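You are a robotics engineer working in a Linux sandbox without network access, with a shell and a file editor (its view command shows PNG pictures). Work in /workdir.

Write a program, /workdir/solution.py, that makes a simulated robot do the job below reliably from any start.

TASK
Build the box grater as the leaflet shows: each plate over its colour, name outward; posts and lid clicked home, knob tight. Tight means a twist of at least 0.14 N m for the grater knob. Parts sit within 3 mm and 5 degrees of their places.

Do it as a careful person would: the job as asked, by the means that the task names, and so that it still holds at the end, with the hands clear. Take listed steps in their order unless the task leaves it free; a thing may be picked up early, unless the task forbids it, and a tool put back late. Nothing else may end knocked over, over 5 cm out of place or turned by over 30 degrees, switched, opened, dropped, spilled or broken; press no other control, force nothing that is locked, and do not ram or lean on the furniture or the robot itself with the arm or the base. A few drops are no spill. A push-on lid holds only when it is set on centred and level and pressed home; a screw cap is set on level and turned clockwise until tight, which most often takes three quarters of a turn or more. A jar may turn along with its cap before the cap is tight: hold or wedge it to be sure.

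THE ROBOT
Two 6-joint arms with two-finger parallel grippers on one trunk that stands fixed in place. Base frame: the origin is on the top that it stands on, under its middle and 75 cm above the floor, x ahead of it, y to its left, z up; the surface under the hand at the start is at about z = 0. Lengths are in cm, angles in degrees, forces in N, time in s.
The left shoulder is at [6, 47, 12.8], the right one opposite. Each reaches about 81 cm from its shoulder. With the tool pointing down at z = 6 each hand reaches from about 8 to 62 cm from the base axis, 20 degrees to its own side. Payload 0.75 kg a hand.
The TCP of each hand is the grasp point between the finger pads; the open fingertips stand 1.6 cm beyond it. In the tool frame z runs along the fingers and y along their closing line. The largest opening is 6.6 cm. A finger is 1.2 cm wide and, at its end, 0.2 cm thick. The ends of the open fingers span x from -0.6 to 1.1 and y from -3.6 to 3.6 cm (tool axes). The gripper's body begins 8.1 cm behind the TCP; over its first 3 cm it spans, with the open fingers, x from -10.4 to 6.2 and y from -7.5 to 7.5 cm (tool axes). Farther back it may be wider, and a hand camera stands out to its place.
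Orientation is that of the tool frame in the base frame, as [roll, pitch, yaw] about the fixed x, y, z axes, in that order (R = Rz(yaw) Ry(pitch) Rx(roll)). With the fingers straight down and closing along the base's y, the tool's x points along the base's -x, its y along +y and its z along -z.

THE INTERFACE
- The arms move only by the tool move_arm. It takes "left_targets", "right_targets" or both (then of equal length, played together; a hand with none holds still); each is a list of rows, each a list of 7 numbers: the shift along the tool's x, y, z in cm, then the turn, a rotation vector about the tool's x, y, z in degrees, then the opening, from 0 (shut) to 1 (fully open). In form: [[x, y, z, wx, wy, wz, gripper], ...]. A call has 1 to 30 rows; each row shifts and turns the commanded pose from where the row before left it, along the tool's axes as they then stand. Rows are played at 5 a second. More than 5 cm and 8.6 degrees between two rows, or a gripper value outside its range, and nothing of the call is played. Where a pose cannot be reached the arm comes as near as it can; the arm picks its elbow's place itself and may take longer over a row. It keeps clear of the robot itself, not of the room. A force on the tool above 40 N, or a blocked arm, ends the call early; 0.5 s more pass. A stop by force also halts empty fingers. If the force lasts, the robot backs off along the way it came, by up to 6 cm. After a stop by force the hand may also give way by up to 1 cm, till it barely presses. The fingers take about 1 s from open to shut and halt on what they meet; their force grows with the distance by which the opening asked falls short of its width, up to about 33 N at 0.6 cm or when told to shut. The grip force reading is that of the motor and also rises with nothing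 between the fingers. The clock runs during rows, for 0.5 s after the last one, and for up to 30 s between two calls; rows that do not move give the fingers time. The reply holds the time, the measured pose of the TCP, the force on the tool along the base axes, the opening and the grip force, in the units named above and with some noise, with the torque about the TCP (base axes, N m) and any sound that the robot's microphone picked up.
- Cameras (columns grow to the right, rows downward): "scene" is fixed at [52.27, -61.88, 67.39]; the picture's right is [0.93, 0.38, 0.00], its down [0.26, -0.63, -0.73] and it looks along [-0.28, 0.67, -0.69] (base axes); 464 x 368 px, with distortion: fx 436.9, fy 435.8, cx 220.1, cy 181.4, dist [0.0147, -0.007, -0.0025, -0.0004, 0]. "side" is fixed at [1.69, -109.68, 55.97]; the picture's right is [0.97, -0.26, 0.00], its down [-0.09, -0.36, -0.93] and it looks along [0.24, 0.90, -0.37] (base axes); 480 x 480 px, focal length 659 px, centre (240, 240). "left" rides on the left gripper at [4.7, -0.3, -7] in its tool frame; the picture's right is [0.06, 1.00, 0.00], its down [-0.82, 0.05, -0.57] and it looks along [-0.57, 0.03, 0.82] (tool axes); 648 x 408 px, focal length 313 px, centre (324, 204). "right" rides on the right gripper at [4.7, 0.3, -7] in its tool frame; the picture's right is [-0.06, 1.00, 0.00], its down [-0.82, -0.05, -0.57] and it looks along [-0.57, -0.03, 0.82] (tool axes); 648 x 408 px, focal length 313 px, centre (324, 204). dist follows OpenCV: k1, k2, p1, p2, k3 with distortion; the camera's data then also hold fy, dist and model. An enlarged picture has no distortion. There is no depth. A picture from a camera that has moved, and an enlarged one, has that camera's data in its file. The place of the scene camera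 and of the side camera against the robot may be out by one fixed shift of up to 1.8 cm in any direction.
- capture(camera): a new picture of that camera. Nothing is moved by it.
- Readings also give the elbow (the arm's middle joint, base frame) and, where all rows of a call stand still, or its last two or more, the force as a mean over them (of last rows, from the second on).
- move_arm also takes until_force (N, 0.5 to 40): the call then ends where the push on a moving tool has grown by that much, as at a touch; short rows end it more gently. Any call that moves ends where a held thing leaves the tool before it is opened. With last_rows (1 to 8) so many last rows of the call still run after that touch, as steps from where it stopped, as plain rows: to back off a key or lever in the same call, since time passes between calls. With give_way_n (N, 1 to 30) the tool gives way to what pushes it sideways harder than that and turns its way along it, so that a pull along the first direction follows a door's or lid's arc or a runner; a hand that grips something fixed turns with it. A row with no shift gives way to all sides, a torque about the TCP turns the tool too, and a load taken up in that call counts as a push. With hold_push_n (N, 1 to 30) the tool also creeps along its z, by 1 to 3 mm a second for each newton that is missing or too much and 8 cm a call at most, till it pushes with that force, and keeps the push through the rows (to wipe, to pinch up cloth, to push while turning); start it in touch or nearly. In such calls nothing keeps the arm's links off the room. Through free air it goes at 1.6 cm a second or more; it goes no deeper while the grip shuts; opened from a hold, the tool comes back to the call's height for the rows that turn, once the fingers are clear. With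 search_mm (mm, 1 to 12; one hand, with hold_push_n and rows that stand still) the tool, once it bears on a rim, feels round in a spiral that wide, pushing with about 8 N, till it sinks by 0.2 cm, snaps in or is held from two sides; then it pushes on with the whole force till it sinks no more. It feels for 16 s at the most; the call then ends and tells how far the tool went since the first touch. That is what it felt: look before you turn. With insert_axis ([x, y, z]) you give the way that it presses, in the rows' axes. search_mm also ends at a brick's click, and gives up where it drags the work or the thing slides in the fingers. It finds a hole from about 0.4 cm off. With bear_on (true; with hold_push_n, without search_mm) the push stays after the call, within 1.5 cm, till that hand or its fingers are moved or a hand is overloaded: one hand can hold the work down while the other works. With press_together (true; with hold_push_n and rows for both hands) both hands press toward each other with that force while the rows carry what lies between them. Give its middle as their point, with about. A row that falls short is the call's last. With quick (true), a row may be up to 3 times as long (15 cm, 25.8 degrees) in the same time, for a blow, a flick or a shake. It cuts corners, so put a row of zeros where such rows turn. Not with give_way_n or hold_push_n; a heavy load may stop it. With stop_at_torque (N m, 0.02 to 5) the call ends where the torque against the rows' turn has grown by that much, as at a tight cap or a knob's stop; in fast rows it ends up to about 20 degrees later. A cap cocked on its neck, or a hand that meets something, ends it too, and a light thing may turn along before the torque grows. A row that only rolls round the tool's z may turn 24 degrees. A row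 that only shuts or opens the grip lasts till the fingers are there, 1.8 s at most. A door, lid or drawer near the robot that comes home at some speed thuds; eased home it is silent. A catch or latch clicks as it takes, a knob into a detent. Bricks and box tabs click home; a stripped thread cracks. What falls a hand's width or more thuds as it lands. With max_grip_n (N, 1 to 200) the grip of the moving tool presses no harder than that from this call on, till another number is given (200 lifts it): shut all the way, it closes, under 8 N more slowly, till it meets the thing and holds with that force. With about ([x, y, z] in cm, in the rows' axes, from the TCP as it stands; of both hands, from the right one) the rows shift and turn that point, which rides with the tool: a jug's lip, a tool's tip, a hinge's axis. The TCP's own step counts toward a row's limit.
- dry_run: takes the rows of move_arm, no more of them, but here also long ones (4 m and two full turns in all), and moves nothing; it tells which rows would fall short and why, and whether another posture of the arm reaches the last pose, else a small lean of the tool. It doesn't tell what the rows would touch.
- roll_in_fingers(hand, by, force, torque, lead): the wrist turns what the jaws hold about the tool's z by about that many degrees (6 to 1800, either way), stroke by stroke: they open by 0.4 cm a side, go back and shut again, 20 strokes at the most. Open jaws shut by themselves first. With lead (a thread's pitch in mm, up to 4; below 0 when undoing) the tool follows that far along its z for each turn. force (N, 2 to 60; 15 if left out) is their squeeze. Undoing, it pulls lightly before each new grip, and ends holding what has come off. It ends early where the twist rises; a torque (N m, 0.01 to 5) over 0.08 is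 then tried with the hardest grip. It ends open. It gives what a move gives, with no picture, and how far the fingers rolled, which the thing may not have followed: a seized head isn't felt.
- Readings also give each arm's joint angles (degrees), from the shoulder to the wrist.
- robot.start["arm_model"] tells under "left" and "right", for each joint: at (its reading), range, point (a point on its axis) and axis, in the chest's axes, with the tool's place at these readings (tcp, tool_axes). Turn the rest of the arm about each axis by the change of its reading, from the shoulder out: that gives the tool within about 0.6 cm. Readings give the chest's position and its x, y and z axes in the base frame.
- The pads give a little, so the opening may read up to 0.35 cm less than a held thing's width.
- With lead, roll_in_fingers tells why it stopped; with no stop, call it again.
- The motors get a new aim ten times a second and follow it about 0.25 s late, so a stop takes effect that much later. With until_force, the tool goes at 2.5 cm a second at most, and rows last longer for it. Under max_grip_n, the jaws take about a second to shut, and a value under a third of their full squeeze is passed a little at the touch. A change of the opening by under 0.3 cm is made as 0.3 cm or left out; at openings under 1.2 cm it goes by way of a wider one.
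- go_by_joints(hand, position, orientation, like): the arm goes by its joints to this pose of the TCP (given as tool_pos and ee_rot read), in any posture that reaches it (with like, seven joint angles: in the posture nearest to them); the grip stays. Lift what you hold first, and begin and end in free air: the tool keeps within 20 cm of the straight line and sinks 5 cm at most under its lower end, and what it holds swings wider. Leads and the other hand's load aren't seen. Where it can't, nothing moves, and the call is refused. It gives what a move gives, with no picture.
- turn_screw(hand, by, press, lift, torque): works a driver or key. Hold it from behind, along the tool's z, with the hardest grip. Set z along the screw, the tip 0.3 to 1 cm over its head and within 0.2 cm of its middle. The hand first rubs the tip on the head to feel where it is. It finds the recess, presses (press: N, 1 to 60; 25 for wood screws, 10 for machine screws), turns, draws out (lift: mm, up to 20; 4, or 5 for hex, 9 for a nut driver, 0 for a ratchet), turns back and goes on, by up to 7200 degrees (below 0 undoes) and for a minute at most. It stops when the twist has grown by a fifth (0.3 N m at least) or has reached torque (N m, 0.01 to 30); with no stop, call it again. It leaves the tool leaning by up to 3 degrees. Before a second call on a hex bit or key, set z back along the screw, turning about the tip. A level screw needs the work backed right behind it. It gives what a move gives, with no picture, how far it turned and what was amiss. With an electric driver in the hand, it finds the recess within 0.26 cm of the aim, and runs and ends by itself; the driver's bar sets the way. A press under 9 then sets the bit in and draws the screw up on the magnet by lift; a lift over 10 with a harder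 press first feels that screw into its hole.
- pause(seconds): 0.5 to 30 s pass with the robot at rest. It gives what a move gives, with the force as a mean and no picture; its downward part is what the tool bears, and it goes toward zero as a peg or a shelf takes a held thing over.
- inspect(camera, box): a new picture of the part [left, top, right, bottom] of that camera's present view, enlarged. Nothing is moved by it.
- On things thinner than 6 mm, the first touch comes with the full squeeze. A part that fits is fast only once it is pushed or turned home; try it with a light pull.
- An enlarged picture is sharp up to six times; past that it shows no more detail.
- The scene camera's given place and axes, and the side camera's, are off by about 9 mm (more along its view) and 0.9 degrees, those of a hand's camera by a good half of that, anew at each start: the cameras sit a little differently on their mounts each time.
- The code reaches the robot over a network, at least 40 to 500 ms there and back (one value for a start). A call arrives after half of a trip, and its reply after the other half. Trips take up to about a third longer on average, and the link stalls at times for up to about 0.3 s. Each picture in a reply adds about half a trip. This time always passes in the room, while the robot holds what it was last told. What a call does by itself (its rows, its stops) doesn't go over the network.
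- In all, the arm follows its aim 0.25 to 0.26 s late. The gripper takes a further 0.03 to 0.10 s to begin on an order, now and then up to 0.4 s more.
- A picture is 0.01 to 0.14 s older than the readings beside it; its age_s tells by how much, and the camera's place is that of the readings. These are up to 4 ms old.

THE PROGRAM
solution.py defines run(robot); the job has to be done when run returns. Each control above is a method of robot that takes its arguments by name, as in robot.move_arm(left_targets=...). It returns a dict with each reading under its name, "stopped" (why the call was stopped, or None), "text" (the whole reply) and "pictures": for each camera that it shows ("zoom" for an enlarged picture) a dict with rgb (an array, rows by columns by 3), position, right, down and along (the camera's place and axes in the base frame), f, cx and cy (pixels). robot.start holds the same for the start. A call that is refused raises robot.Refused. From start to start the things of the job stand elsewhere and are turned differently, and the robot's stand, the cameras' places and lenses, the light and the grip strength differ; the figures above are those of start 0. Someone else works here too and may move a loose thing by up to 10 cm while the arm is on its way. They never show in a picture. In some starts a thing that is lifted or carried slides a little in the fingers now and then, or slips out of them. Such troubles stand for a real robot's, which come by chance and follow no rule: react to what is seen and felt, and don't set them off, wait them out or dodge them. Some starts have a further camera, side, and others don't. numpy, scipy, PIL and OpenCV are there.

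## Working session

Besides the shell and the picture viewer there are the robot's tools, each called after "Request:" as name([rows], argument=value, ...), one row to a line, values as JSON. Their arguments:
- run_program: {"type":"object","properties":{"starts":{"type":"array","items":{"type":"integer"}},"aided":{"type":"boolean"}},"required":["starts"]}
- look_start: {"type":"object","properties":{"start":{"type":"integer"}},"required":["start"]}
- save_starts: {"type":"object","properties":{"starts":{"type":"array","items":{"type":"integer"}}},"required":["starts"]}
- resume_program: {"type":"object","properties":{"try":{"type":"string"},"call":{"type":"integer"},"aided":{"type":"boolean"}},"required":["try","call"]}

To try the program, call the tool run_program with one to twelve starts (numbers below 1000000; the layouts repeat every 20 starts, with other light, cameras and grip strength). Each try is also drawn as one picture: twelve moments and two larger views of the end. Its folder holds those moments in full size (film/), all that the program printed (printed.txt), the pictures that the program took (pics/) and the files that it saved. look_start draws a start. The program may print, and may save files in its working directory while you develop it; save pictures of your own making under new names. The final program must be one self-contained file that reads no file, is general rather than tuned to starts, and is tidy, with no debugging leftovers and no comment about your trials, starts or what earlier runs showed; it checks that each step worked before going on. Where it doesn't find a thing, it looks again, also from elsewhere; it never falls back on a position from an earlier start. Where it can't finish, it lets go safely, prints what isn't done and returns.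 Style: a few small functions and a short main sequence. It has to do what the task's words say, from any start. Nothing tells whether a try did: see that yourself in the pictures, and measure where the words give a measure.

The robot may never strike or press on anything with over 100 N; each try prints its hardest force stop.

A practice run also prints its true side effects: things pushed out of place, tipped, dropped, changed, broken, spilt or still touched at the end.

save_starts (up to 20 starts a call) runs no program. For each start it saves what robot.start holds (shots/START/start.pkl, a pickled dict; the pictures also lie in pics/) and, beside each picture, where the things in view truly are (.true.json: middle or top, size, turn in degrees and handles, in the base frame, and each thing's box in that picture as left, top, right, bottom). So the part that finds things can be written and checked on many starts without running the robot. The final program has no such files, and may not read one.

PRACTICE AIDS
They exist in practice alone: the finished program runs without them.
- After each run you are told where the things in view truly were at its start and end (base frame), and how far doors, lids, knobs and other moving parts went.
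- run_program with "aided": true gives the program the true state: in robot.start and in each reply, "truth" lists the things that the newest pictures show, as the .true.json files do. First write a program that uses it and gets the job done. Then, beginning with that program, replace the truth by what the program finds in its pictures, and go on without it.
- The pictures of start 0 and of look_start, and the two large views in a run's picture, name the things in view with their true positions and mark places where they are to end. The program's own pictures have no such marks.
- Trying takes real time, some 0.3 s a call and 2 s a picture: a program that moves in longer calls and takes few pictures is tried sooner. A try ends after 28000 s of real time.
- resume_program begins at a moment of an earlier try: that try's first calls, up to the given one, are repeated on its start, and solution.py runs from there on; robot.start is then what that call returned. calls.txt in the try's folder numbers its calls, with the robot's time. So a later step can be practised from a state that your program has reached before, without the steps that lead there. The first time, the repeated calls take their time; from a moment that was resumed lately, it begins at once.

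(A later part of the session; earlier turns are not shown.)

```bash
cd /workdir; cat dev/build.py dev/ed.py dev/main.py; dev/lg 041_start3 266 292 200
```

```text
"build.py [hooks] [extra files] [run:step] [tries=N]"
import glob,sys,os,re
text=''.join(open(f).read() for f in sorted(glob.glob('/workdir/src/*.py')))
open('/workdir/dev/main.py','w').write(text)
for f in sys.argv[1:]:
    if ':' in f:
        run,step=f.split(':'); run=os.path.basename(glob.glob(f'/workdir/runs/{run}*')[0]); text+=f'_RESUME = ({run!r}, {step})\n'
        print(run,[l for l in open(f'/workdir/runs/{run}/log.txt') if f'STEP {step} ' in l])
    elif '=' in f: text,n=re.subn(r'^TRIES = \d+','TRIES = '+f.split('=')[1],text,flags=re.M); assert n==1
    else: text+=open('/workdir/dev/'+f+'.py').read()
open('/workdir/solution.py','w').write(text); compile(text,'solution.py','exec'); print(text.count('\n'),'lines')
def sub(f,*pairs):
    import glob
    p=glob.glob(f'/workdir/src/{f}_*.py')[0] if len(f)==1 else f; s=open(p).read()
    for a,b in zip(pairs[::2],pairs[1::2]):
        assert s.count(a)==1,(s.count(a),a); s=s.replace(a,b)
    open(p,'w').write(s)
def func(f,name,text):
    "replaces a top-level function or a method"
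    import glob,re
    p=glob.glob(f'/workdir/src/{f}_*.py')[0]; L=open(p).read().split('\n')
    i=[k for k,l in enumerate(L) if re.match(r'\s*(def|class) '+name+r'\b',l)]; assert len(i)==1,(name,i); i=i[0]; ind=len(L[i])-len(L[i].lstrip()); j=i+1
    while j<len(L) and (not L[j].strip() or len(L[j])-len(L[j].lstrip())>ind): j+=1
    while not L[j-1].strip(): j-=1
    if text: L[i:j]=text.strip('\n').split('\n')
    else: L[i:j+(2 if ind==0 else 1)]=[]
    open(p,'w').write('\n'.join(L))
"""Builds the box grater in the leaflet's order: posts, plates, lid, knob.

The hand cameras find each part by matching a model of its edges. One hand carries the part
while the other looks at it over its place; it is then eased in, pressed home and checked.
Lengths are in cm, angles in degrees, forces in N; poses are 4 x 4 matrices.
"""
import re
from collections import namedtuple
from contextlib import suppress
from itertools import product, takewhile

import cv2
import numpy as np
from numpy.linalg import inv, norm
from scipy.optimize import least_squares
from scipy.spatial import ConvexHull
from scipy.spatial.transform import Rotation


class Trouble(Exception):
    """A step did not go as meant."""


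# ---------------------------------------------------------------- geometry

ZERO = np.zeros(3)
DOWN = np.array([0, 0, -1.0])


def rot(turn):
    return cv2.Rodrigues(np.radians(np.asarray(turn, float)))[0]


def pose(shift=ZERO, turn=ZERO):
    T = np.eye(4)
    T[:3, :3], T[:3, 3] = rot(turn), shift
    return T


def unpose(T):
    """The shift and the rotation vector of a pose, as six numbers."""
    return np.concatenate([T[:3, 3], np.degrees(cv2.Rodrigues(T[:3, :3])[0][:, 0])])


def spin(angle, shift=ZERO):
    return pose(shift, [0, 0, angle])


def lift(T, height):
    return pose([0, 0, height]) @ T


def back(T, distance):
    return T @ pose([0, 0, -distance])


def flat(T):
    """The pose set level on the table."""
    return spin(np.degrees(np.arctan2(T[1, 0] - T[0, 1], T[0, 0] + T[1, 1])), [*T[:2, 3], 0])


def hand(point, azimuth, tilt):
    """A tool pose at a point: fingers down, the hand leaning by tilt toward its camera's azimuth."""
    return spin(azimuth, point) @ pose(turn=[0, tilt, 0]) @ np.diag([1, -1, -1, 1])


def apply(T, points):
    return np.asarray(points, float) @ T[:3, :3].T + T[:3, 3]


def lattice(xs, ys, zs):
    return np.array(list(product(xs, ys, zs)), float)


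def between(A, B, n):
    step = unpose(inv(A) @ B)
    return [A @ pose(step[:3] * f, step[3:] * f) for f in np.arange(1, n + 1) / n]


def doubt(spread, at=np.eye(4)):
    """The covariance of a small motion with these spreads along and about the axes of a frame."""
    R = at[:3, :3]
    A = np.block([[R, np.radians(np.cross(at[:3, 3], R.T).T)], [0 * R, R]])
    return A @ np.diag(np.square(spread)) @ A.T


# A solid is convex: an array of planes, all of them negative inside it.

def block(hx, hy, z0, z1, x=0, y=0):
    return np.array([[1, 0, 0, -x - hx], [-1, 0, 0, x - hx], [0, 1, 0, -y - hy],
                     [0, -1, 0, y - hy], [0, 0, 1, -z1], [0, 0, -1, z0]], float)


def drum(radius, z0, z1):
    sides = [[np.cos(a), np.sin(a), 0, -.96 * radius] for a in np.arange(12) * np.pi / 6]
    return np.array(sides + [[0, 0, 1, -z1], [0, 0, -1, z0]])


def hull(points):
    return np.unique(ConvexHull(points).equations.round(6), axis=0)


def placed(solids, T):
    return [planes @ inv(T) for planes in solids]


def hidden(points, eye, solids, grow=-.01):
    """Which points a solid hides from the eye."""
    out = np.zeros(len(points), bool)
    for planes in solids:
        slope = (eye - points) @ planes[:, :3].T + 1e-9
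        cut = (grow - points @ planes[:, :3].T - planes[:, 3]) / slope
        out |= np.where(slope < 0, cut, 0).max(1).clip(0) < np.where(slope > 0, cut, 1).min(1).clip(None, 1)
    return out


def room(balls, solids):
    """The least distance of balls (x, y, z, radius) from solids."""
    planes, starts = np.concatenate(solids), np.cumsum([0] + [len(s) for s in solids[:-1]])
    return (np.maximum.reduceat(balls[:, :3] @ planes[:, :3].T + planes[:, 3], starts, 1) - balls[:, 3:]).min()


def apart(a, b):
    """The least distance between two sets of balls."""
    return (norm(a[:, None, :3] - b[:, :3], axis=2) - a[:, None, 3] - b[:, 3]).min()


def moved(balls, T):
    return np.column_stack([apply(T, balls[:, :3]), balls[:, 3]])


# ---------------------------------------------------------------- the parts

def loop(points):
    return list(zip(points, np.roll(points, -1, 0)))


def rect(hx, hy, z, x=0, y=0):
    return loop([(x - hx, y - hy, z), (x + hx, y - hy, z), (x + hx, y + hy, z), (x - hx, y + hy, z)])


def ring(radius, z, n=16):
    return loop([apply(spin(360 * k / n), [1.013 * radius, 0, z]) for k in range(n)])


def uprights(edges, z):
    return [(a, (a[0], a[1], z)) for a, _ in edges]


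def fourfold(edges):
    return [apply(spin(90 * k), edge) for k in range(4) for edge in edges]


class Shape:
    """Edges to look for, solids that hide them, round stretches on the z axis, and solids to keep clear of."""

    def __init__(self, edges, solids, bulk, drums=(), piece=2.0):
        cuts = [np.linspace(a, b, int(np.ceil(norm(b - a) / piece)) + 1) for a, b in np.array(edges, float)]
        self.edges = np.array([pair for cut in cuts for pair in zip(cut, cut[1:])])
        self.solids, self.bulk, self.drums = solids + [drum(*d) for d in drums], bulk, drums

    def outline(self, eye):
        """The edges, with the flanks that the round stretches show to the eye."""
        far, azimuth = np.hypot(*eye[:2]), np.degrees(np.arctan2(eye[1], eye[0]))
        flanks = [apply(spin(azimuth + side * np.degrees(np.arccos(r / far))), [(r, 0, z), (r, 0, (z0 + z1) / 2)])
                  for r, z0, z1 in self.drums if r < far for side in (-1, 1) for z in (z0, z1)]
        return np.array([*self.edges, *flanks])

    def plus(self, other, T):
        """This shape with another one standing on it."""
        drums = [*self.drums, *[(r, z0 + T[2, 3], z1 + T[2, 3]) for r, z0, z1 in other.drums]]
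        return Shape([*self.edges, *apply(T, other.edges)], self.solids + placed(other.solids, T),
                     self.bulk + placed(other.bulk, T), drums)


RIB = [(.9, -.3, 16), (.5, -.3, 16), (.5, .3, 16), (.9, .3, 16), (.9, .9, 16), (.3, .9, 16)]
BASE = Shape(rect(6.6, 6.6, 2.95) + rect(3.02, 3.02, 2.95)
             + fourfold(rect(.94, .94, 2.95, 4.5, 4.5) + [rect(.65, 2.8, 3.02, 5.96)[k] for k in (0, 2, 3)]
                        + [((6.6, y, 2.9), (6.6, y, .4)) for y in (-2.8, 2.8, 6.58)]),
             [block(6.58, 6.58, 0, 2.95)], [block(6.6, 6.6, 0, 3)])
POST = Shape(fourfold([((.88, .88, 0), (.88, .88, 16)), ((.88, -.88, .04), (.88, .88, .04)), *zip(RIB, RIB[1:])]
                      + [((.9, y, 1.6), (.9, y, 16)) for y in (-.3, .3)] + [((.88, -.88, 1.58), (.88, .88, 1.58))]),
             [block(.5, .5, 0, 16), block(.87, .87, .05, 1.6)]
             + [block(.28, .28, 0, 16, x, y) for x, y in product((-.59, .59), repeat=2)],
             [block(.9, .9, 0, 16)], piece=1.6)
PLATE = Shape(rect(.57, 3.22, 12.97) + uprights(rect(.57, 3.22, 12.97), 10.85) + rect(.58, 3.22, 10.83)[1::2]
              + rect(.18, 3.93, .02) + uprights(rect(.18, 3.93, .02), 12.9)
              + rect(.18, .33, 12.95, 0, -3.6) + rect(.18, .33, 12.95, 0, 3.6),
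              [block(.56, 3.2, 10.85, 12.95), block(.17, 3.92, .03, 12.9)], [block(.6, 3.95, 0, 13)], piece=1.6)
LID = Shape(rect(5.77, 5.77, 1.28) + rect(5.79, 5.79, .02) + uprights(rect(5.78, 5.78, 1.28), 0)
            + ring(1.3, 1.32) + ring(1.3, 2.97) + ring(1.17, 3.1) + ring(.34, 4.3, 8),
            [block(5.75, 5.75, .03, 1.26)], [block(5.8, 5.8, 0, 1.3), block(1.3, 1.3, 1.3, 4.3)],
            [(1.3, 1.3, 2.95), (.4, 3.1, 4.25)])
KNOB = Shape(ring(.55, 0, 8) + ring(1.3, .02) + ring(1.3, 1.25) + ring(2.35, 1.9) + ring(2.35, 3.35) + ring(1.85, 3.8),
             [drum(1.85, 2, 3.78)], [block(2.4, 2.4, 0, 3.8)], [(1.3, .03, 1.25), (2.35, 1.93, 3.33)])
POST_SLOTS = [pose([0, y, .8]) for y in (7.5, 2.5, -2.5, -7.5)]
POST_RACK = Shape(rect(2, 10, 2.8), [block(1.95, 9.95, 0, 2.75)], [])
for slot in POST_SLOTS:
    POST_RACK = POST_RACK.plus(POST, slot)

SIDES = ['blue', 'yellow', 'red', 'orange']     # the base's colours, anticlockwise from its x axis
Grasp = namedtuple('Grasp', 'T width')


class Part:
    """A thing to find and handle. T is its pose, or None while that is unknown; held, its pose in the hand.

    marks: points on it with their colour; rests: ways in which it may stand; turns: its symmetries;
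    grasps: holds that can put it in place; spares: holds that can only pass it on; body: points that fill it.
    """

    def __init__(self, name, shape, marks, rests, turns=(0,), grasps=(), spares=(), body=(ZERO,), girth=1.4):
        self.name, self.shape, self.marks, self.rests = name, shape, marks, rests
        self.turns, self.grasps, self.spares = [spin(a) for a in turns], list(grasps), list(spares)
        self.balls = np.column_stack([body, np.full(len(body), girth)])
        self.middle, self.T, self.last, self.held = np.mean(body, 0), None, None, None


def grasps(height, width, azimuths, tilts):
    return [Grasp(hand([0, 0, height], a, t), width) for t in tilts for a in azimuths]


def turned(T, azimuths):
    return [spin(a) @ T for a in azimuths]


def new_base():
    marks = [(apply(spin(90 * k), lattice([5.6, 6.3], [-2, 0, 2], [3])), colour) for k, colour in enumerate(SIDES)]
    marks.append((np.concatenate([apply(spin(90 * k), lattice([4.2], [-3.3, -2, 0, 2], [3])) for k in range(4)]), 'dark'))
    walls = [Grasp(spin(90 * k) @ hand([4.8, 0, 3], a, 0), 3.6) for k in range(4) for a in (90, 270)]
    return Part('base', BASE, marks, turned(pose(), range(0, 360, 6)), grasps=walls,
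                body=lattice([-6, 6], [-6, 6], [0, 3]))


def new_post_rack():
    return Part('post rack', POST_RACK, [(lattice([-1.5, 1.5], [-9, -5, 0, 5, 9], [2.8]), 'grey')],
                turned(pose(), range(-30, 31, 3)), body=lattice([0], [-8, 8], [2, 16]))


def new_post(T):
    post = Part('post', POST, [], turned(pose([0, 0, .8]), range(0, 90, 10)), range(0, 360, 90),
                grasps(5.5, 1.8, range(0, 360, 90), (55, 50, 60)) + grasps(8.5, 1.8, range(0, 360, 90), (40, 25)),
                body=lattice([0], [0], range(1, 16, 2)))
    post.T = T
    return post


def new_plate(colour):
    marks = [(np.vstack([lattice([0], [-2, 0, 2], [12.8]), lattice([0], [-3.5, 3.5], [5, 7, 9, 11])]), colour)]
    return Part(colour + ' plate', PLATE, marks, turned(pose([0, 0, .8]), range(150, 211, 5)),
                grasps=grasps(12, 1.2, (270, 90), (10, 15, 20, 25, 30, 0)),
                body=lattice([0], [-2.8, 0, 2.8], [1, 3.7, 6.5, 9.2, 12]))


def new_lid():
    spots = [-4.8, -1.6, 1.6, 4.8]
    return Part('lid', LID, [(lattice(spots, spots, [1.3]), 'dark')], turned(pose([0, 0, .6]), range(0, 90, 4)),
                range(0, 360, 90), grasps(3.05, 2.6, range(0, 360, 15), (45, 35, 25)), body=lattice(spots, spots, [.7]))


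def new_knob():
    return Part('knob', KNOB, [(lattice([-1.3, 0, 1.3], [-1.3, 0, 1.3], [2.6]), 'green')],
                [pose([0, 0, .4]), pose([0, 0, 4.2], [180, 0, 0])], range(0, 360, 20),
                grasps(3, 4.7, range(0, 360, 30), (45, 30, 0)), grasps(1.9, 4.7, range(0, 360, 30), (180, 160, 140)),
                body=lattice([0], [0], [1.5, 2.3]), girth=2.4)


# ---------------------------------------------------------------- vision

HUES = {'blue': (216, -6, 20, .45), 'yellow': (47, 10, 10, .55), 'red': (358, 3, 13, .45),
        'orange': (23, 11, 10, .62), 'green': (112, 0, 35, .15)}    # hue, its shift in glare, its width, least saturation
Fit = namedtuple('Fit', 'T cov share count')


class View:
    """A picture with its camera's pose C and the solids of the hands that may be in it."""

    def __init__(self, picture, C, screens):
        self.rgb, self.f, self.C, self.screens = picture['rgb'], picture['f'], C, screens
        self.centre = np.array([picture['cx'], picture['cy']]) - .5
        self.size = np.array(self.rgb.shape[1::-1])
        self.even = np.sqrt(self.rgb.astype(np.float32) + 4)
        soft = cv2.GaussianBlur(self.rgb.astype(np.float32) / 255, (0, 0), 1)
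        self.hsv = np.moveaxis(cv2.cvtColor(soft, cv2.COLOR_RGB2HSV), -1, 0)

    def pixel(self, points):
        x = (points - self.C[:3, 3]) @ self.C[:3, :3]
        return x[..., :2] / np.maximum(x[..., 2:], .5) * self.f + self.centre

    def inside(self, u):
        return ((u > 2) & (u < self.size - 3)).all(-1)

    def read(self, layer, u, *depth):
        column, row = np.moveaxis(np.rint(u).clip(0, self.size - 1).astype(int), -1, 0)
        return layer[(row, column, *depth)] * self.inside(u)

    def colour(self, name):
        """For each pixel, from 0 to 1, how well it has that colour."""
        H, S, V = self.hsv
        if name == 'dark':
            return np.clip(1.8 - 3 * V, 0, 1)
        if name == 'grey':
            return np.clip(2 - 5 * S, 0, 1) * np.clip(6 * V - .3, 0, 1)
        (hue, shift, width, least), glare = HUES[name], np.clip(10 * V - 9, 0, 1)
        return (np.exp(-(((H - hue - shift * glare + 180) % 360 - 180) / width) ** 4)
                * np.clip((S + .15 * glare - least) * 8 + .5, 0, 1) * np.clip(6.4 * V - .5, 0, 1))

    def lines(self):
        """For six directions, how much better than its surroundings each pixel lies on such an edge."""
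        dy, dx = np.gradient(cv2.GaussianBlur(self.even, (0, 0), 1), axis=(0, 1))
        across = np.stack([norm(dy * np.cos(a) - dx * np.sin(a), axis=2) for a in np.arange(6) * np.pi / 6], -1)
        edge = np.maximum(across - np.roll(across, 3, 2), 0).astype(np.float32) ** 2
        near = cv2.GaussianBlur(cv2.dilate(edge / (edge + .06), np.ones((3, 3))), (0, 0), 1.2)
        return near - .6 * cv2.GaussianBlur(near, (0, 0), 12)
< truncated lines 342-965 >
...   best = (ease, T, grasp) if ease > best[0] else best
    return best[1:]


def hand_over(cell, giver, part, way):
    T, grasp = meeting(cell, giver, part, way)
    if grasp is None:
        raise Trouble(f'the {part.name} cannot be passed on')
    cell.travel(giver, T)
    measure(cell, giver)
    part.T, giver.part = giver.T @ part.held, None
    try:
        take(cell, giver.mate, part, grasp)
    except Trouble:
        giver.part, part.T = part, None
        raise
    giver.grip(giver.gap + 2.2)
    giver.line(back(giver.T, 6))
    cell.park(giver)


def fetch(cell, part, way):
    """Gets the part into a hand that can take it along the way, and returns that arm."""
    if part.T is not None:
        arm, grasp = best_grasp(cell, part, part.grasps, way)
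        if arm is None:
            arm, grasp = best_grasp(cell, part, part.spares + part.grasps, None)
        if arm is None:
            lose(part, f'no hand can take the {part.name}')
        cell.park(arm.mate)
        take(cell, arm, part, grasp)
        rise(cell, arm)
    arm = next(arm for arm in cell.arms if arm.part is part)
    if comfort(cell, arm, part, part.held, way)[0] > -.3:
        return arm
    hand_over(cell, arm, part, way)
    return arm.mate


def watch(cell, arm, points, azimuth, tilt, distance):
    """A view of points on the grater, and the grater's pose in it."""
    view = cell.look(arm, points, azimuth, tilt, distance, cell.grater)
    load = placed(arm.mate.part.shape.solids, arm.mate.T @ arm.mate.part.held) if arm.mate.part else []
    seen = fit(cell.grater.shape, [view], cell.grater.T, doubt([.3, .3, .1, .3, .3, 1.5]), load)
    if seen.share < .55:
        lose(cell.grater, 'the base is not where it was')
    return view, seen.T


def align(cell, arm, mouth, site):
    """The other hand's camera measures where the grater stands and how the held part hangs over it."""
    grater = cell.grater
    sights = [watch(cell, arm.mate, apply(grater.T @ mouth, site.points), azimuth, site.tilt, site.distance)
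              for azimuth in {'left': (60, 130), 'right': (300, 215)}[arm.mate.side]]
    grater.T = flat(sights[0][1])
    for view, T in sights:
        view.C = grater.T @ inv(T) @ view.C
    held_fit(cell, arm, [view for view, _ in sights], [.3, .18, .3, .7, 2.5, .7])
    cell.park(arm.mate)


# ---------------------------------------------------------------- joining

def sunk(arm, mouth):
    return mouth[2, 3] - (arm.T @ arm.part.held)[2, 3]


def push(arm, steps):
    """Guides the held part through poses, each with a force and a count of rows."""
    arm.guide([(T @ inv(arm.part.held), force, rows) for T, force, rows in steps], arm.part.held[:3, 3])


def tap(arm, mouth, depth, need):
    """Lowers the held part level into its mouth, lightly, so that it stays on the rim if it is off."""
    for _ in range(3):
        arm.settle(lift(mouth, .3) @ inv(arm.part.held), arm.part.held[:3, 3], (.08, .08, .27))
        push(arm, [(lift(mouth, -.1), ZERO, 1), (lift(mouth, -depth), ZERO, 1)])
        if sunk(arm, mouth) > need:
            return
        arm.line(lift(mouth, .6) @ inv(arm.part.held))
    raise Trouble(f'the {arm.part.name} does not go in')


def press(arm, T, tip):
    """Presses down at the tip, harder step by step, until the click is heard."""
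    with suppress(Trouble):
        for force in (10, 16, 21, 25, 29):
            if 'snap' not in arm.sounds:
                arm.guide([(T, force * DOWN, 3)], tip)


def enter_post(cell, arm, mouth):
    """Dips the leaning post's low corner into the socket, draws it to that side and rights it."""
    def leaning(corner, gap, z, angle):
        return mouth @ pose(corner * (.95 - gap) + [0, 0, z], np.cross(corner, DOWN) * angle) @ pose(-.9 * corner) @ inv(held)

    held, solids = arm.part.held, cell.obstacles()
    corner = max(lattice([-1, 1], [-1, 1], [0]), key=lambda c: cell.ease(arm, [leaning(c, 0, z, 12) for z in (-.8, 1)], 1.8, solids))
    tip, side = apply(held, .9 * corner), mouth[:3, :3] @ corner
    arm.settle(leaning(corner, .3, .35, 11), tip, (.15, .15, .3))
    arm.guide([(leaning(corner, .3, -.3, 11), 1.5 * DOWN, 4), (leaning(corner, -.08, -.45, 11), .7 * side + DOWN, 5),
               (leaning(corner, 0, -.7, 3), .3 * side + 1.5 * DOWN, 5), (leaning(corner, .05, -1.2, 0), 3 * DOWN, 4)], tip)
    if sunk(arm, mouth) < .7:
        raise Trouble('the post does not go in')
    press(arm, lift(mouth, -1.7) @ inv(held), held[:3, 3])


def enter_plate(cell, arm, mouth):
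    tap(arm, mouth, .8, .5)
    for depth, force, rows in (2.5, 0, 4), (7, 0, 6), (13, 0, 8), (14.6, 2, 4):
        push(arm, [(lift(mouth, -depth), force * DOWN, rows)])
        if sunk(arm, mouth) < depth - .8:
            raise Trouble('the plate sticks')


def enter_lid(cell, arm, mouth):
    tap(arm, mouth, .8, .35)
    press(arm, lift(mouth, -.9) @ inv(arm.part.held), arm.part.held[:3, 3])


def enter_knob(cell, arm, mouth):
    tap(arm, mouth, .7, .22)
    push(arm, [(lift(mouth, -.8), 4 * DOWN, 2)])


def poke(cell, arms, points, tilts, shun=()):
    """Brings shut fingers just over the handiest of these points on the grater; returns the arm and its pose there."""
    solids = cell.obstacles() + placed(shun, cell.grater.T)
    poses = [(arm, hand(point, azimuth, tilt) @ pose(-FINGERTIP))
             for tilt, arm, point, azimuth in product(tilts, arms, apply(cell.grater.T, points), range(0, 360, 20))]
    arm, T = max(poses, key=lambda p: cell.ease(p[0], [lift(p[1], 1), lift(p[1], 3)], .1, solids))
    cell.park(arm.mate)
    arm.jaw = 0.0
    cell.travel(arm, lift(T, 3))
    arm.settle(lift(T, 1.2), within=.2)
    return arm, T


def press_on(cell, top):
    arm, T = poke(cell, cell.arms, [top], (0, 20))
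    cell.sounds.discard('snap')
    press(arm, T, FINGERTIP)
    arm.line(lift(T, 4))


def click_home(cell, part, top):
    """Where the part slid in the fingers before it clicked, presses on its top."""
    if 'snap' not in cell.sounds:
        press_on(cell, top)
    if 'snap' not in cell.sounds:
        raise Trouble(f'the {part.name} does not click')


def twist_knob(cell, arm, knob):
    """One stroke on the knob; whether it came tight."""
    arm.roll(-168, 23)
    confirm(cell, knob, arm.snap(), [.3, .3, .1, .3, .3, .01])
    arm.settle(arm.tool(np.r_[arm.joints(hand(knob.T[:3, 3] + [0, 0, 3], 180, 0))[:5], -168]))
    arm.grip(0)
    if abs(arm.gap - 4.7) > .4:
        lose(knob, 'the fingers missed the knob')
    arm.guide([(arm.T, 6 * DOWN, 2)])
    twists = []
    try:
        arm.roll(168, 12, stop_at_torque=.25)
    except Trouble:
        arm.guide([(arm.T, 6 * DOWN, 2)])
        while len(twists) < 8 and arm.aim[5] < 168 and sum(twist > .5 for twist in twists) < 2:
            arm.roll(arm.aim[5] + 3, 3)
            twists.append(arm.twist)
    arm.relax()
    arm.grip(6.6)
    return sum(twist > .5 for twist in twists) > 1


def tighten(cell, knob, top):
    """The left hand holds the lid down, clear of the right one, which screws the knob on."""
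    arm, spots = cell.right, [apply(spin(a), [4.5, 0, 17.95]) for a in range(0, 360, 90)]
    holder, T = poke(cell, [cell.left], spots, (70, -70, 62, -62), [drum(4, 22.5, 31), drum(7, 27, 31), drum(12, 31, 60)])
    holder.guide([(T, 4 * DOWN, 3), (T, 16 * DOWN, 4)], FINGERTIP)
    arm.jaw = 1.0
    cell.travel(arm, hand(knob.T[:3, 3] + [0, 0, 7], 235, 0))
    tight = any(twist_knob(cell, arm, knob) for _ in range(10))
    arm.line(lift(arm.T, 4))
    holder.line(lift(back(T, 2), 2))
    confirm(cell, knob, arm.snap(), [.3, .3, .1, .3, .3, .01])
    if not tight or knob.T[2, 3] + 3.8 > top[2] + .35:
        raise Trouble('the knob does not come tight')


# How a part goes in and is made fast, how deep its seat lies under its mouth, and how the other hand looks at that.
Site = namedtuple('Site', 'enter fasten depth points tilt distance')
POST_SITE = Site(enter_post, click_home, 1.6, np.vstack([lattice([-1, 1], [-1, 1], [-1, 3]), [0, 0, 18]]), 25, 23)
PLATE_SITE = Site(enter_plate, None, 14.4, lattice([-1, 1], [-5, 5], [-2, 6]), 45, 22)
LID_SITE = Site(enter_lid, click_home, .75, lattice([-6, 6], [-6, 6], [-5, 3]), 30, 25)
KNOB_SITE = Site(enter_knob, tighten, 1.15, lattice([-4, 4], [-4, 4], [-3, 4]), 45, 18)


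def press_again(cell):
    """Where a catch was heard to pop open, presses on all that stands out on top of the grater."""
    for top in cell.tops if 'pop' in cell.sounds else ():
        press_on(cell, top)
    cell.sounds.discard('pop')


def seated(cell, part, seat):
    return part.T is not None and norm(apply(part.T, part.middle) - apply(cell.grater.T @ seat, part.middle)) < 1.5


def astray(arm, T):
    """How far the held part is from a pose; five degrees count as a centimetre."""
    return norm(unpose(inv(T) @ arm.T @ arm.part.held) / [1, 1, 1, 5, 5, 5])


def insert(cell, part, seat, site):
    grater = cell.grater
    way = [lift(grater.T @ seat, h) for h in (0, site.depth / 2, site.depth + 3)]
    arm = fetch(cell, part, way)
    mouth = lift(seat, site.depth) @ comfort(cell, arm, part, part.held, way)[1]
    if astray(arm, grater.T @ mouth) > 4:
        cell.park(arm.mate)
        cell.travel(arm, lift(grater.T @ mouth, 3) @ inv(part.held))
    measure(cell, arm)
    arm.line(lift(grater.T @ mouth, 1) @ inv(part.held))
    align(cell, arm, mouth, site)
    if astray(arm, lift(grater.T @ mouth, 1)) > 1.3:
        raise Trouble(f'the {part.name} is not over its place')
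    cell.sounds.discard('snap')
    site.enter(cell, arm, grater.T @ mouth)
    release(arm)
    confirm(cell, part, arm.snap())


def install(cell, part, seat, site):
    """Puts the part into its seat on the grater, sees that it is there, and makes it fast."""
    if part.T is None and all(arm.part is not part for arm in cell.arms):
        find_again(cell, part)
    if not seated(cell, part, seat):
        insert(cell, part, seat, site)
    if not seated(cell, part, seat):
        raise Trouble(f'the {part.name} is not in its place')
    top = apply(seat, [0, 0, part.shape.edges[..., 2].max()])
    if site.fasten:
        site.fasten(cell, part, top)
        cell.tops = [other for other in cell.tops if other[2] > top[2] - 1] + [top]
    cell.parts.remove(part)
    cell.grater.shape = cell.grater.shape.plus(part.shape, seat)


# ---------------------------------------------------------------- the job

TRIES = 10
POST_SEATS = [pose([x, y, 1.4]) for y, x in product((-4.5, 4.5), repeat=2)]
PLATE_SEATS = {colour: spin(90 * SIDES.index(colour)) @ pose([4.5, 0, 3]) for colour in ('blue', 'orange', 'yellow', 'red')}


def handiness(arm, B):
    """How well, in degrees of the joints, the arm reaches the plates' grooves and the knob on a base that stands so."""
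    holds = [grasp.T for grasp in new_plate('red').grasps]
    tasks = [[[lift(B @ seat @ T, h) for h in (0, 17.4)] for T in holds] for seat in PLATE_SEATS.values()]
    tasks.append([[hand(B[:3, 3] + [0, 0, z], 235, 0) for z in (22.5, 28)]])
    return min(max(min(arm.slack(arm.joints(T)) for T in way) for way in ways) for ways in tasks)


def place_base(cell):
    """Slides and turns the base a little, if the arm could not reach all its sides."""
    base, arm, solids = cell.grater, cell.right, cell.obstacles(cell.grater)
    places = [(pose([x, y, 0]) @ base.T @ spin(a), np.hypot(x, y) + a / 8)
              for x, y, a in product(range(-3, 4), np.arange(0, -3.6, -.5), range(0, 29, 7))]
    if handiness(arm, base.T) > 4:
        return
    goal = max((p for p in places if not p[1] or room(moved(base.balls, p[0]), cell.boards) > -.6),
               key=lambda p: min(8, handiness(arm, p[0])) - .3 * p[1])[0]
    grasp = max(base.grasps, key=lambda g: cell.ease(arm, [B @ g.T for B in (base.T, lift(base.T, 5), goal)], 6, solids))
    cell.park(arm.mate)
    take(cell, arm, base, grasp)
    arm.line(lift(goal, .1) @ inv(base.held), .5)
    arm.settle(goal @ inv(base.held), base.held[:3, 3], .3)
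    release(arm)
    base.last, base.T = flat(base.T), None
    find_again(cell, base)
    base.T = flat(base.T)


def recover(cell):
    """After trouble: notes what has been lost, gets the hands clear and finds the grater if it has moved."""
    for arm in cell.arms:
        part = arm.part
        if part and arm.gap < arm.width - .5:
            part.last, arm.part = arm.T @ part.held, None
        if arm.part is cell.grater:
            release(arm)
        elif arm.part:
            rise(cell, arm)
        elif cell.gauge(arm)(arm.q) < 1 or arm.jaw == 0:
            arm.grip(max(arm.gap + 2, 4))
            arm.line(back(arm.T, 5))
    if cell.grater.T is None and cell.boards:
        find_again(cell, cell.grater)
        cell.grater.T = flat(cell.grater.T)


def attempt(cell, step, *args):
    """Does a step, going on from wherever a trouble left it."""
    for k in range(TRIES):
        try:
            if k:
                recover(cell)
            return step(cell, *args)
        except (Trouble, cell.left.robot.Refused) as trouble:
            reason = trouble
    raise Trouble(reason)


def build(cell):
    attempt(cell, find_base)
    posts, plates, lid, knob = attempt(cell, survey)
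    attempt(cell, place_base)
    steps = ([(post, seat, POST_SITE) for post, seat in zip(posts, POST_SEATS)]
             + [(plates[colour], seat, PLATE_SITE) for colour, seat in PLATE_SEATS.items()]
             + [(lid, pose([0, 0, 16.65]), LID_SITE), (knob, pose([0, 0, 19.8]), KNOB_SITE)])
    for step in steps:
        attempt(cell, install, *step)
        attempt(cell, press_again)


def run(robot):
    cell = Cell(robot)
    try:
        build(cell)
        print('The grater is built.')
    except Trouble as trouble:
        print(f'Stopped, as {trouble}. Not done:', ', '.join(part.name for part in cell.parts[1:]) or 'everything')
    for arm in cell.arms:
        with suppress(Trouble, robot.Refused):
            cell.park(arm)
[267 591s] fit confirm lid [64] [-0.3 0.18 0.27 -0.09 -0.59 0.39] 0.88 66 at [29.29 10.57 0.8 ]
[272 599s] gap 2.47 grip 31.2
[274 604s] ! ['stopped in row 6 (left hand): the held thing left the tool; the commanded pose is now the measured o']
[274 604s] TROUBLE install lid Trouble('stopped in row 6 (left hand): the held thing left the tool; the commanded pose is now the measured one')
[279 615s] fit confirm lid [65] [-1.14 -1.21 0.66 1.32 -2.57 -3.25] 0.35 91 at [30.67 7.38 15.81]
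[281 618s] find lid 66 [31.81 8.59 0. ] (array([30.8 , 9.3 , 0.77, -0.86, 0.94, 6.21]), np.float32(0.98)) 0.9
[283 622s] fit confirm lid [67] [ 0.07 -0.26 -0.15 1.13 -0.53 0.31] 0.92 79 at [30.89 9.05 0.63]
[283 622s] take lid left z [-0.66 -0.26 -0.7 ] x [ 0.65 0.26 -0.71]
[285 628s] fit confirm lid [68] [-0.24 0.21 0.15 -0.25 -0.77 0.07] 0.91 66 at [30.64 9.23 0.78]
[288 634s] gap 2.45 grip 30.8
[291 642s] fit measure lid [69] [ 0.01 -0.06 -0.6 -0.02 0.32 -0.2 ] 0.7 57 at [30.91 -7.01 19.5 ]
[291 642s] fit measure lid [69] [-0.1 -0.1 -0.82 -1.46 4.53 -0.46] 0.88 58 at [30.96 -7.12 19.28]
```

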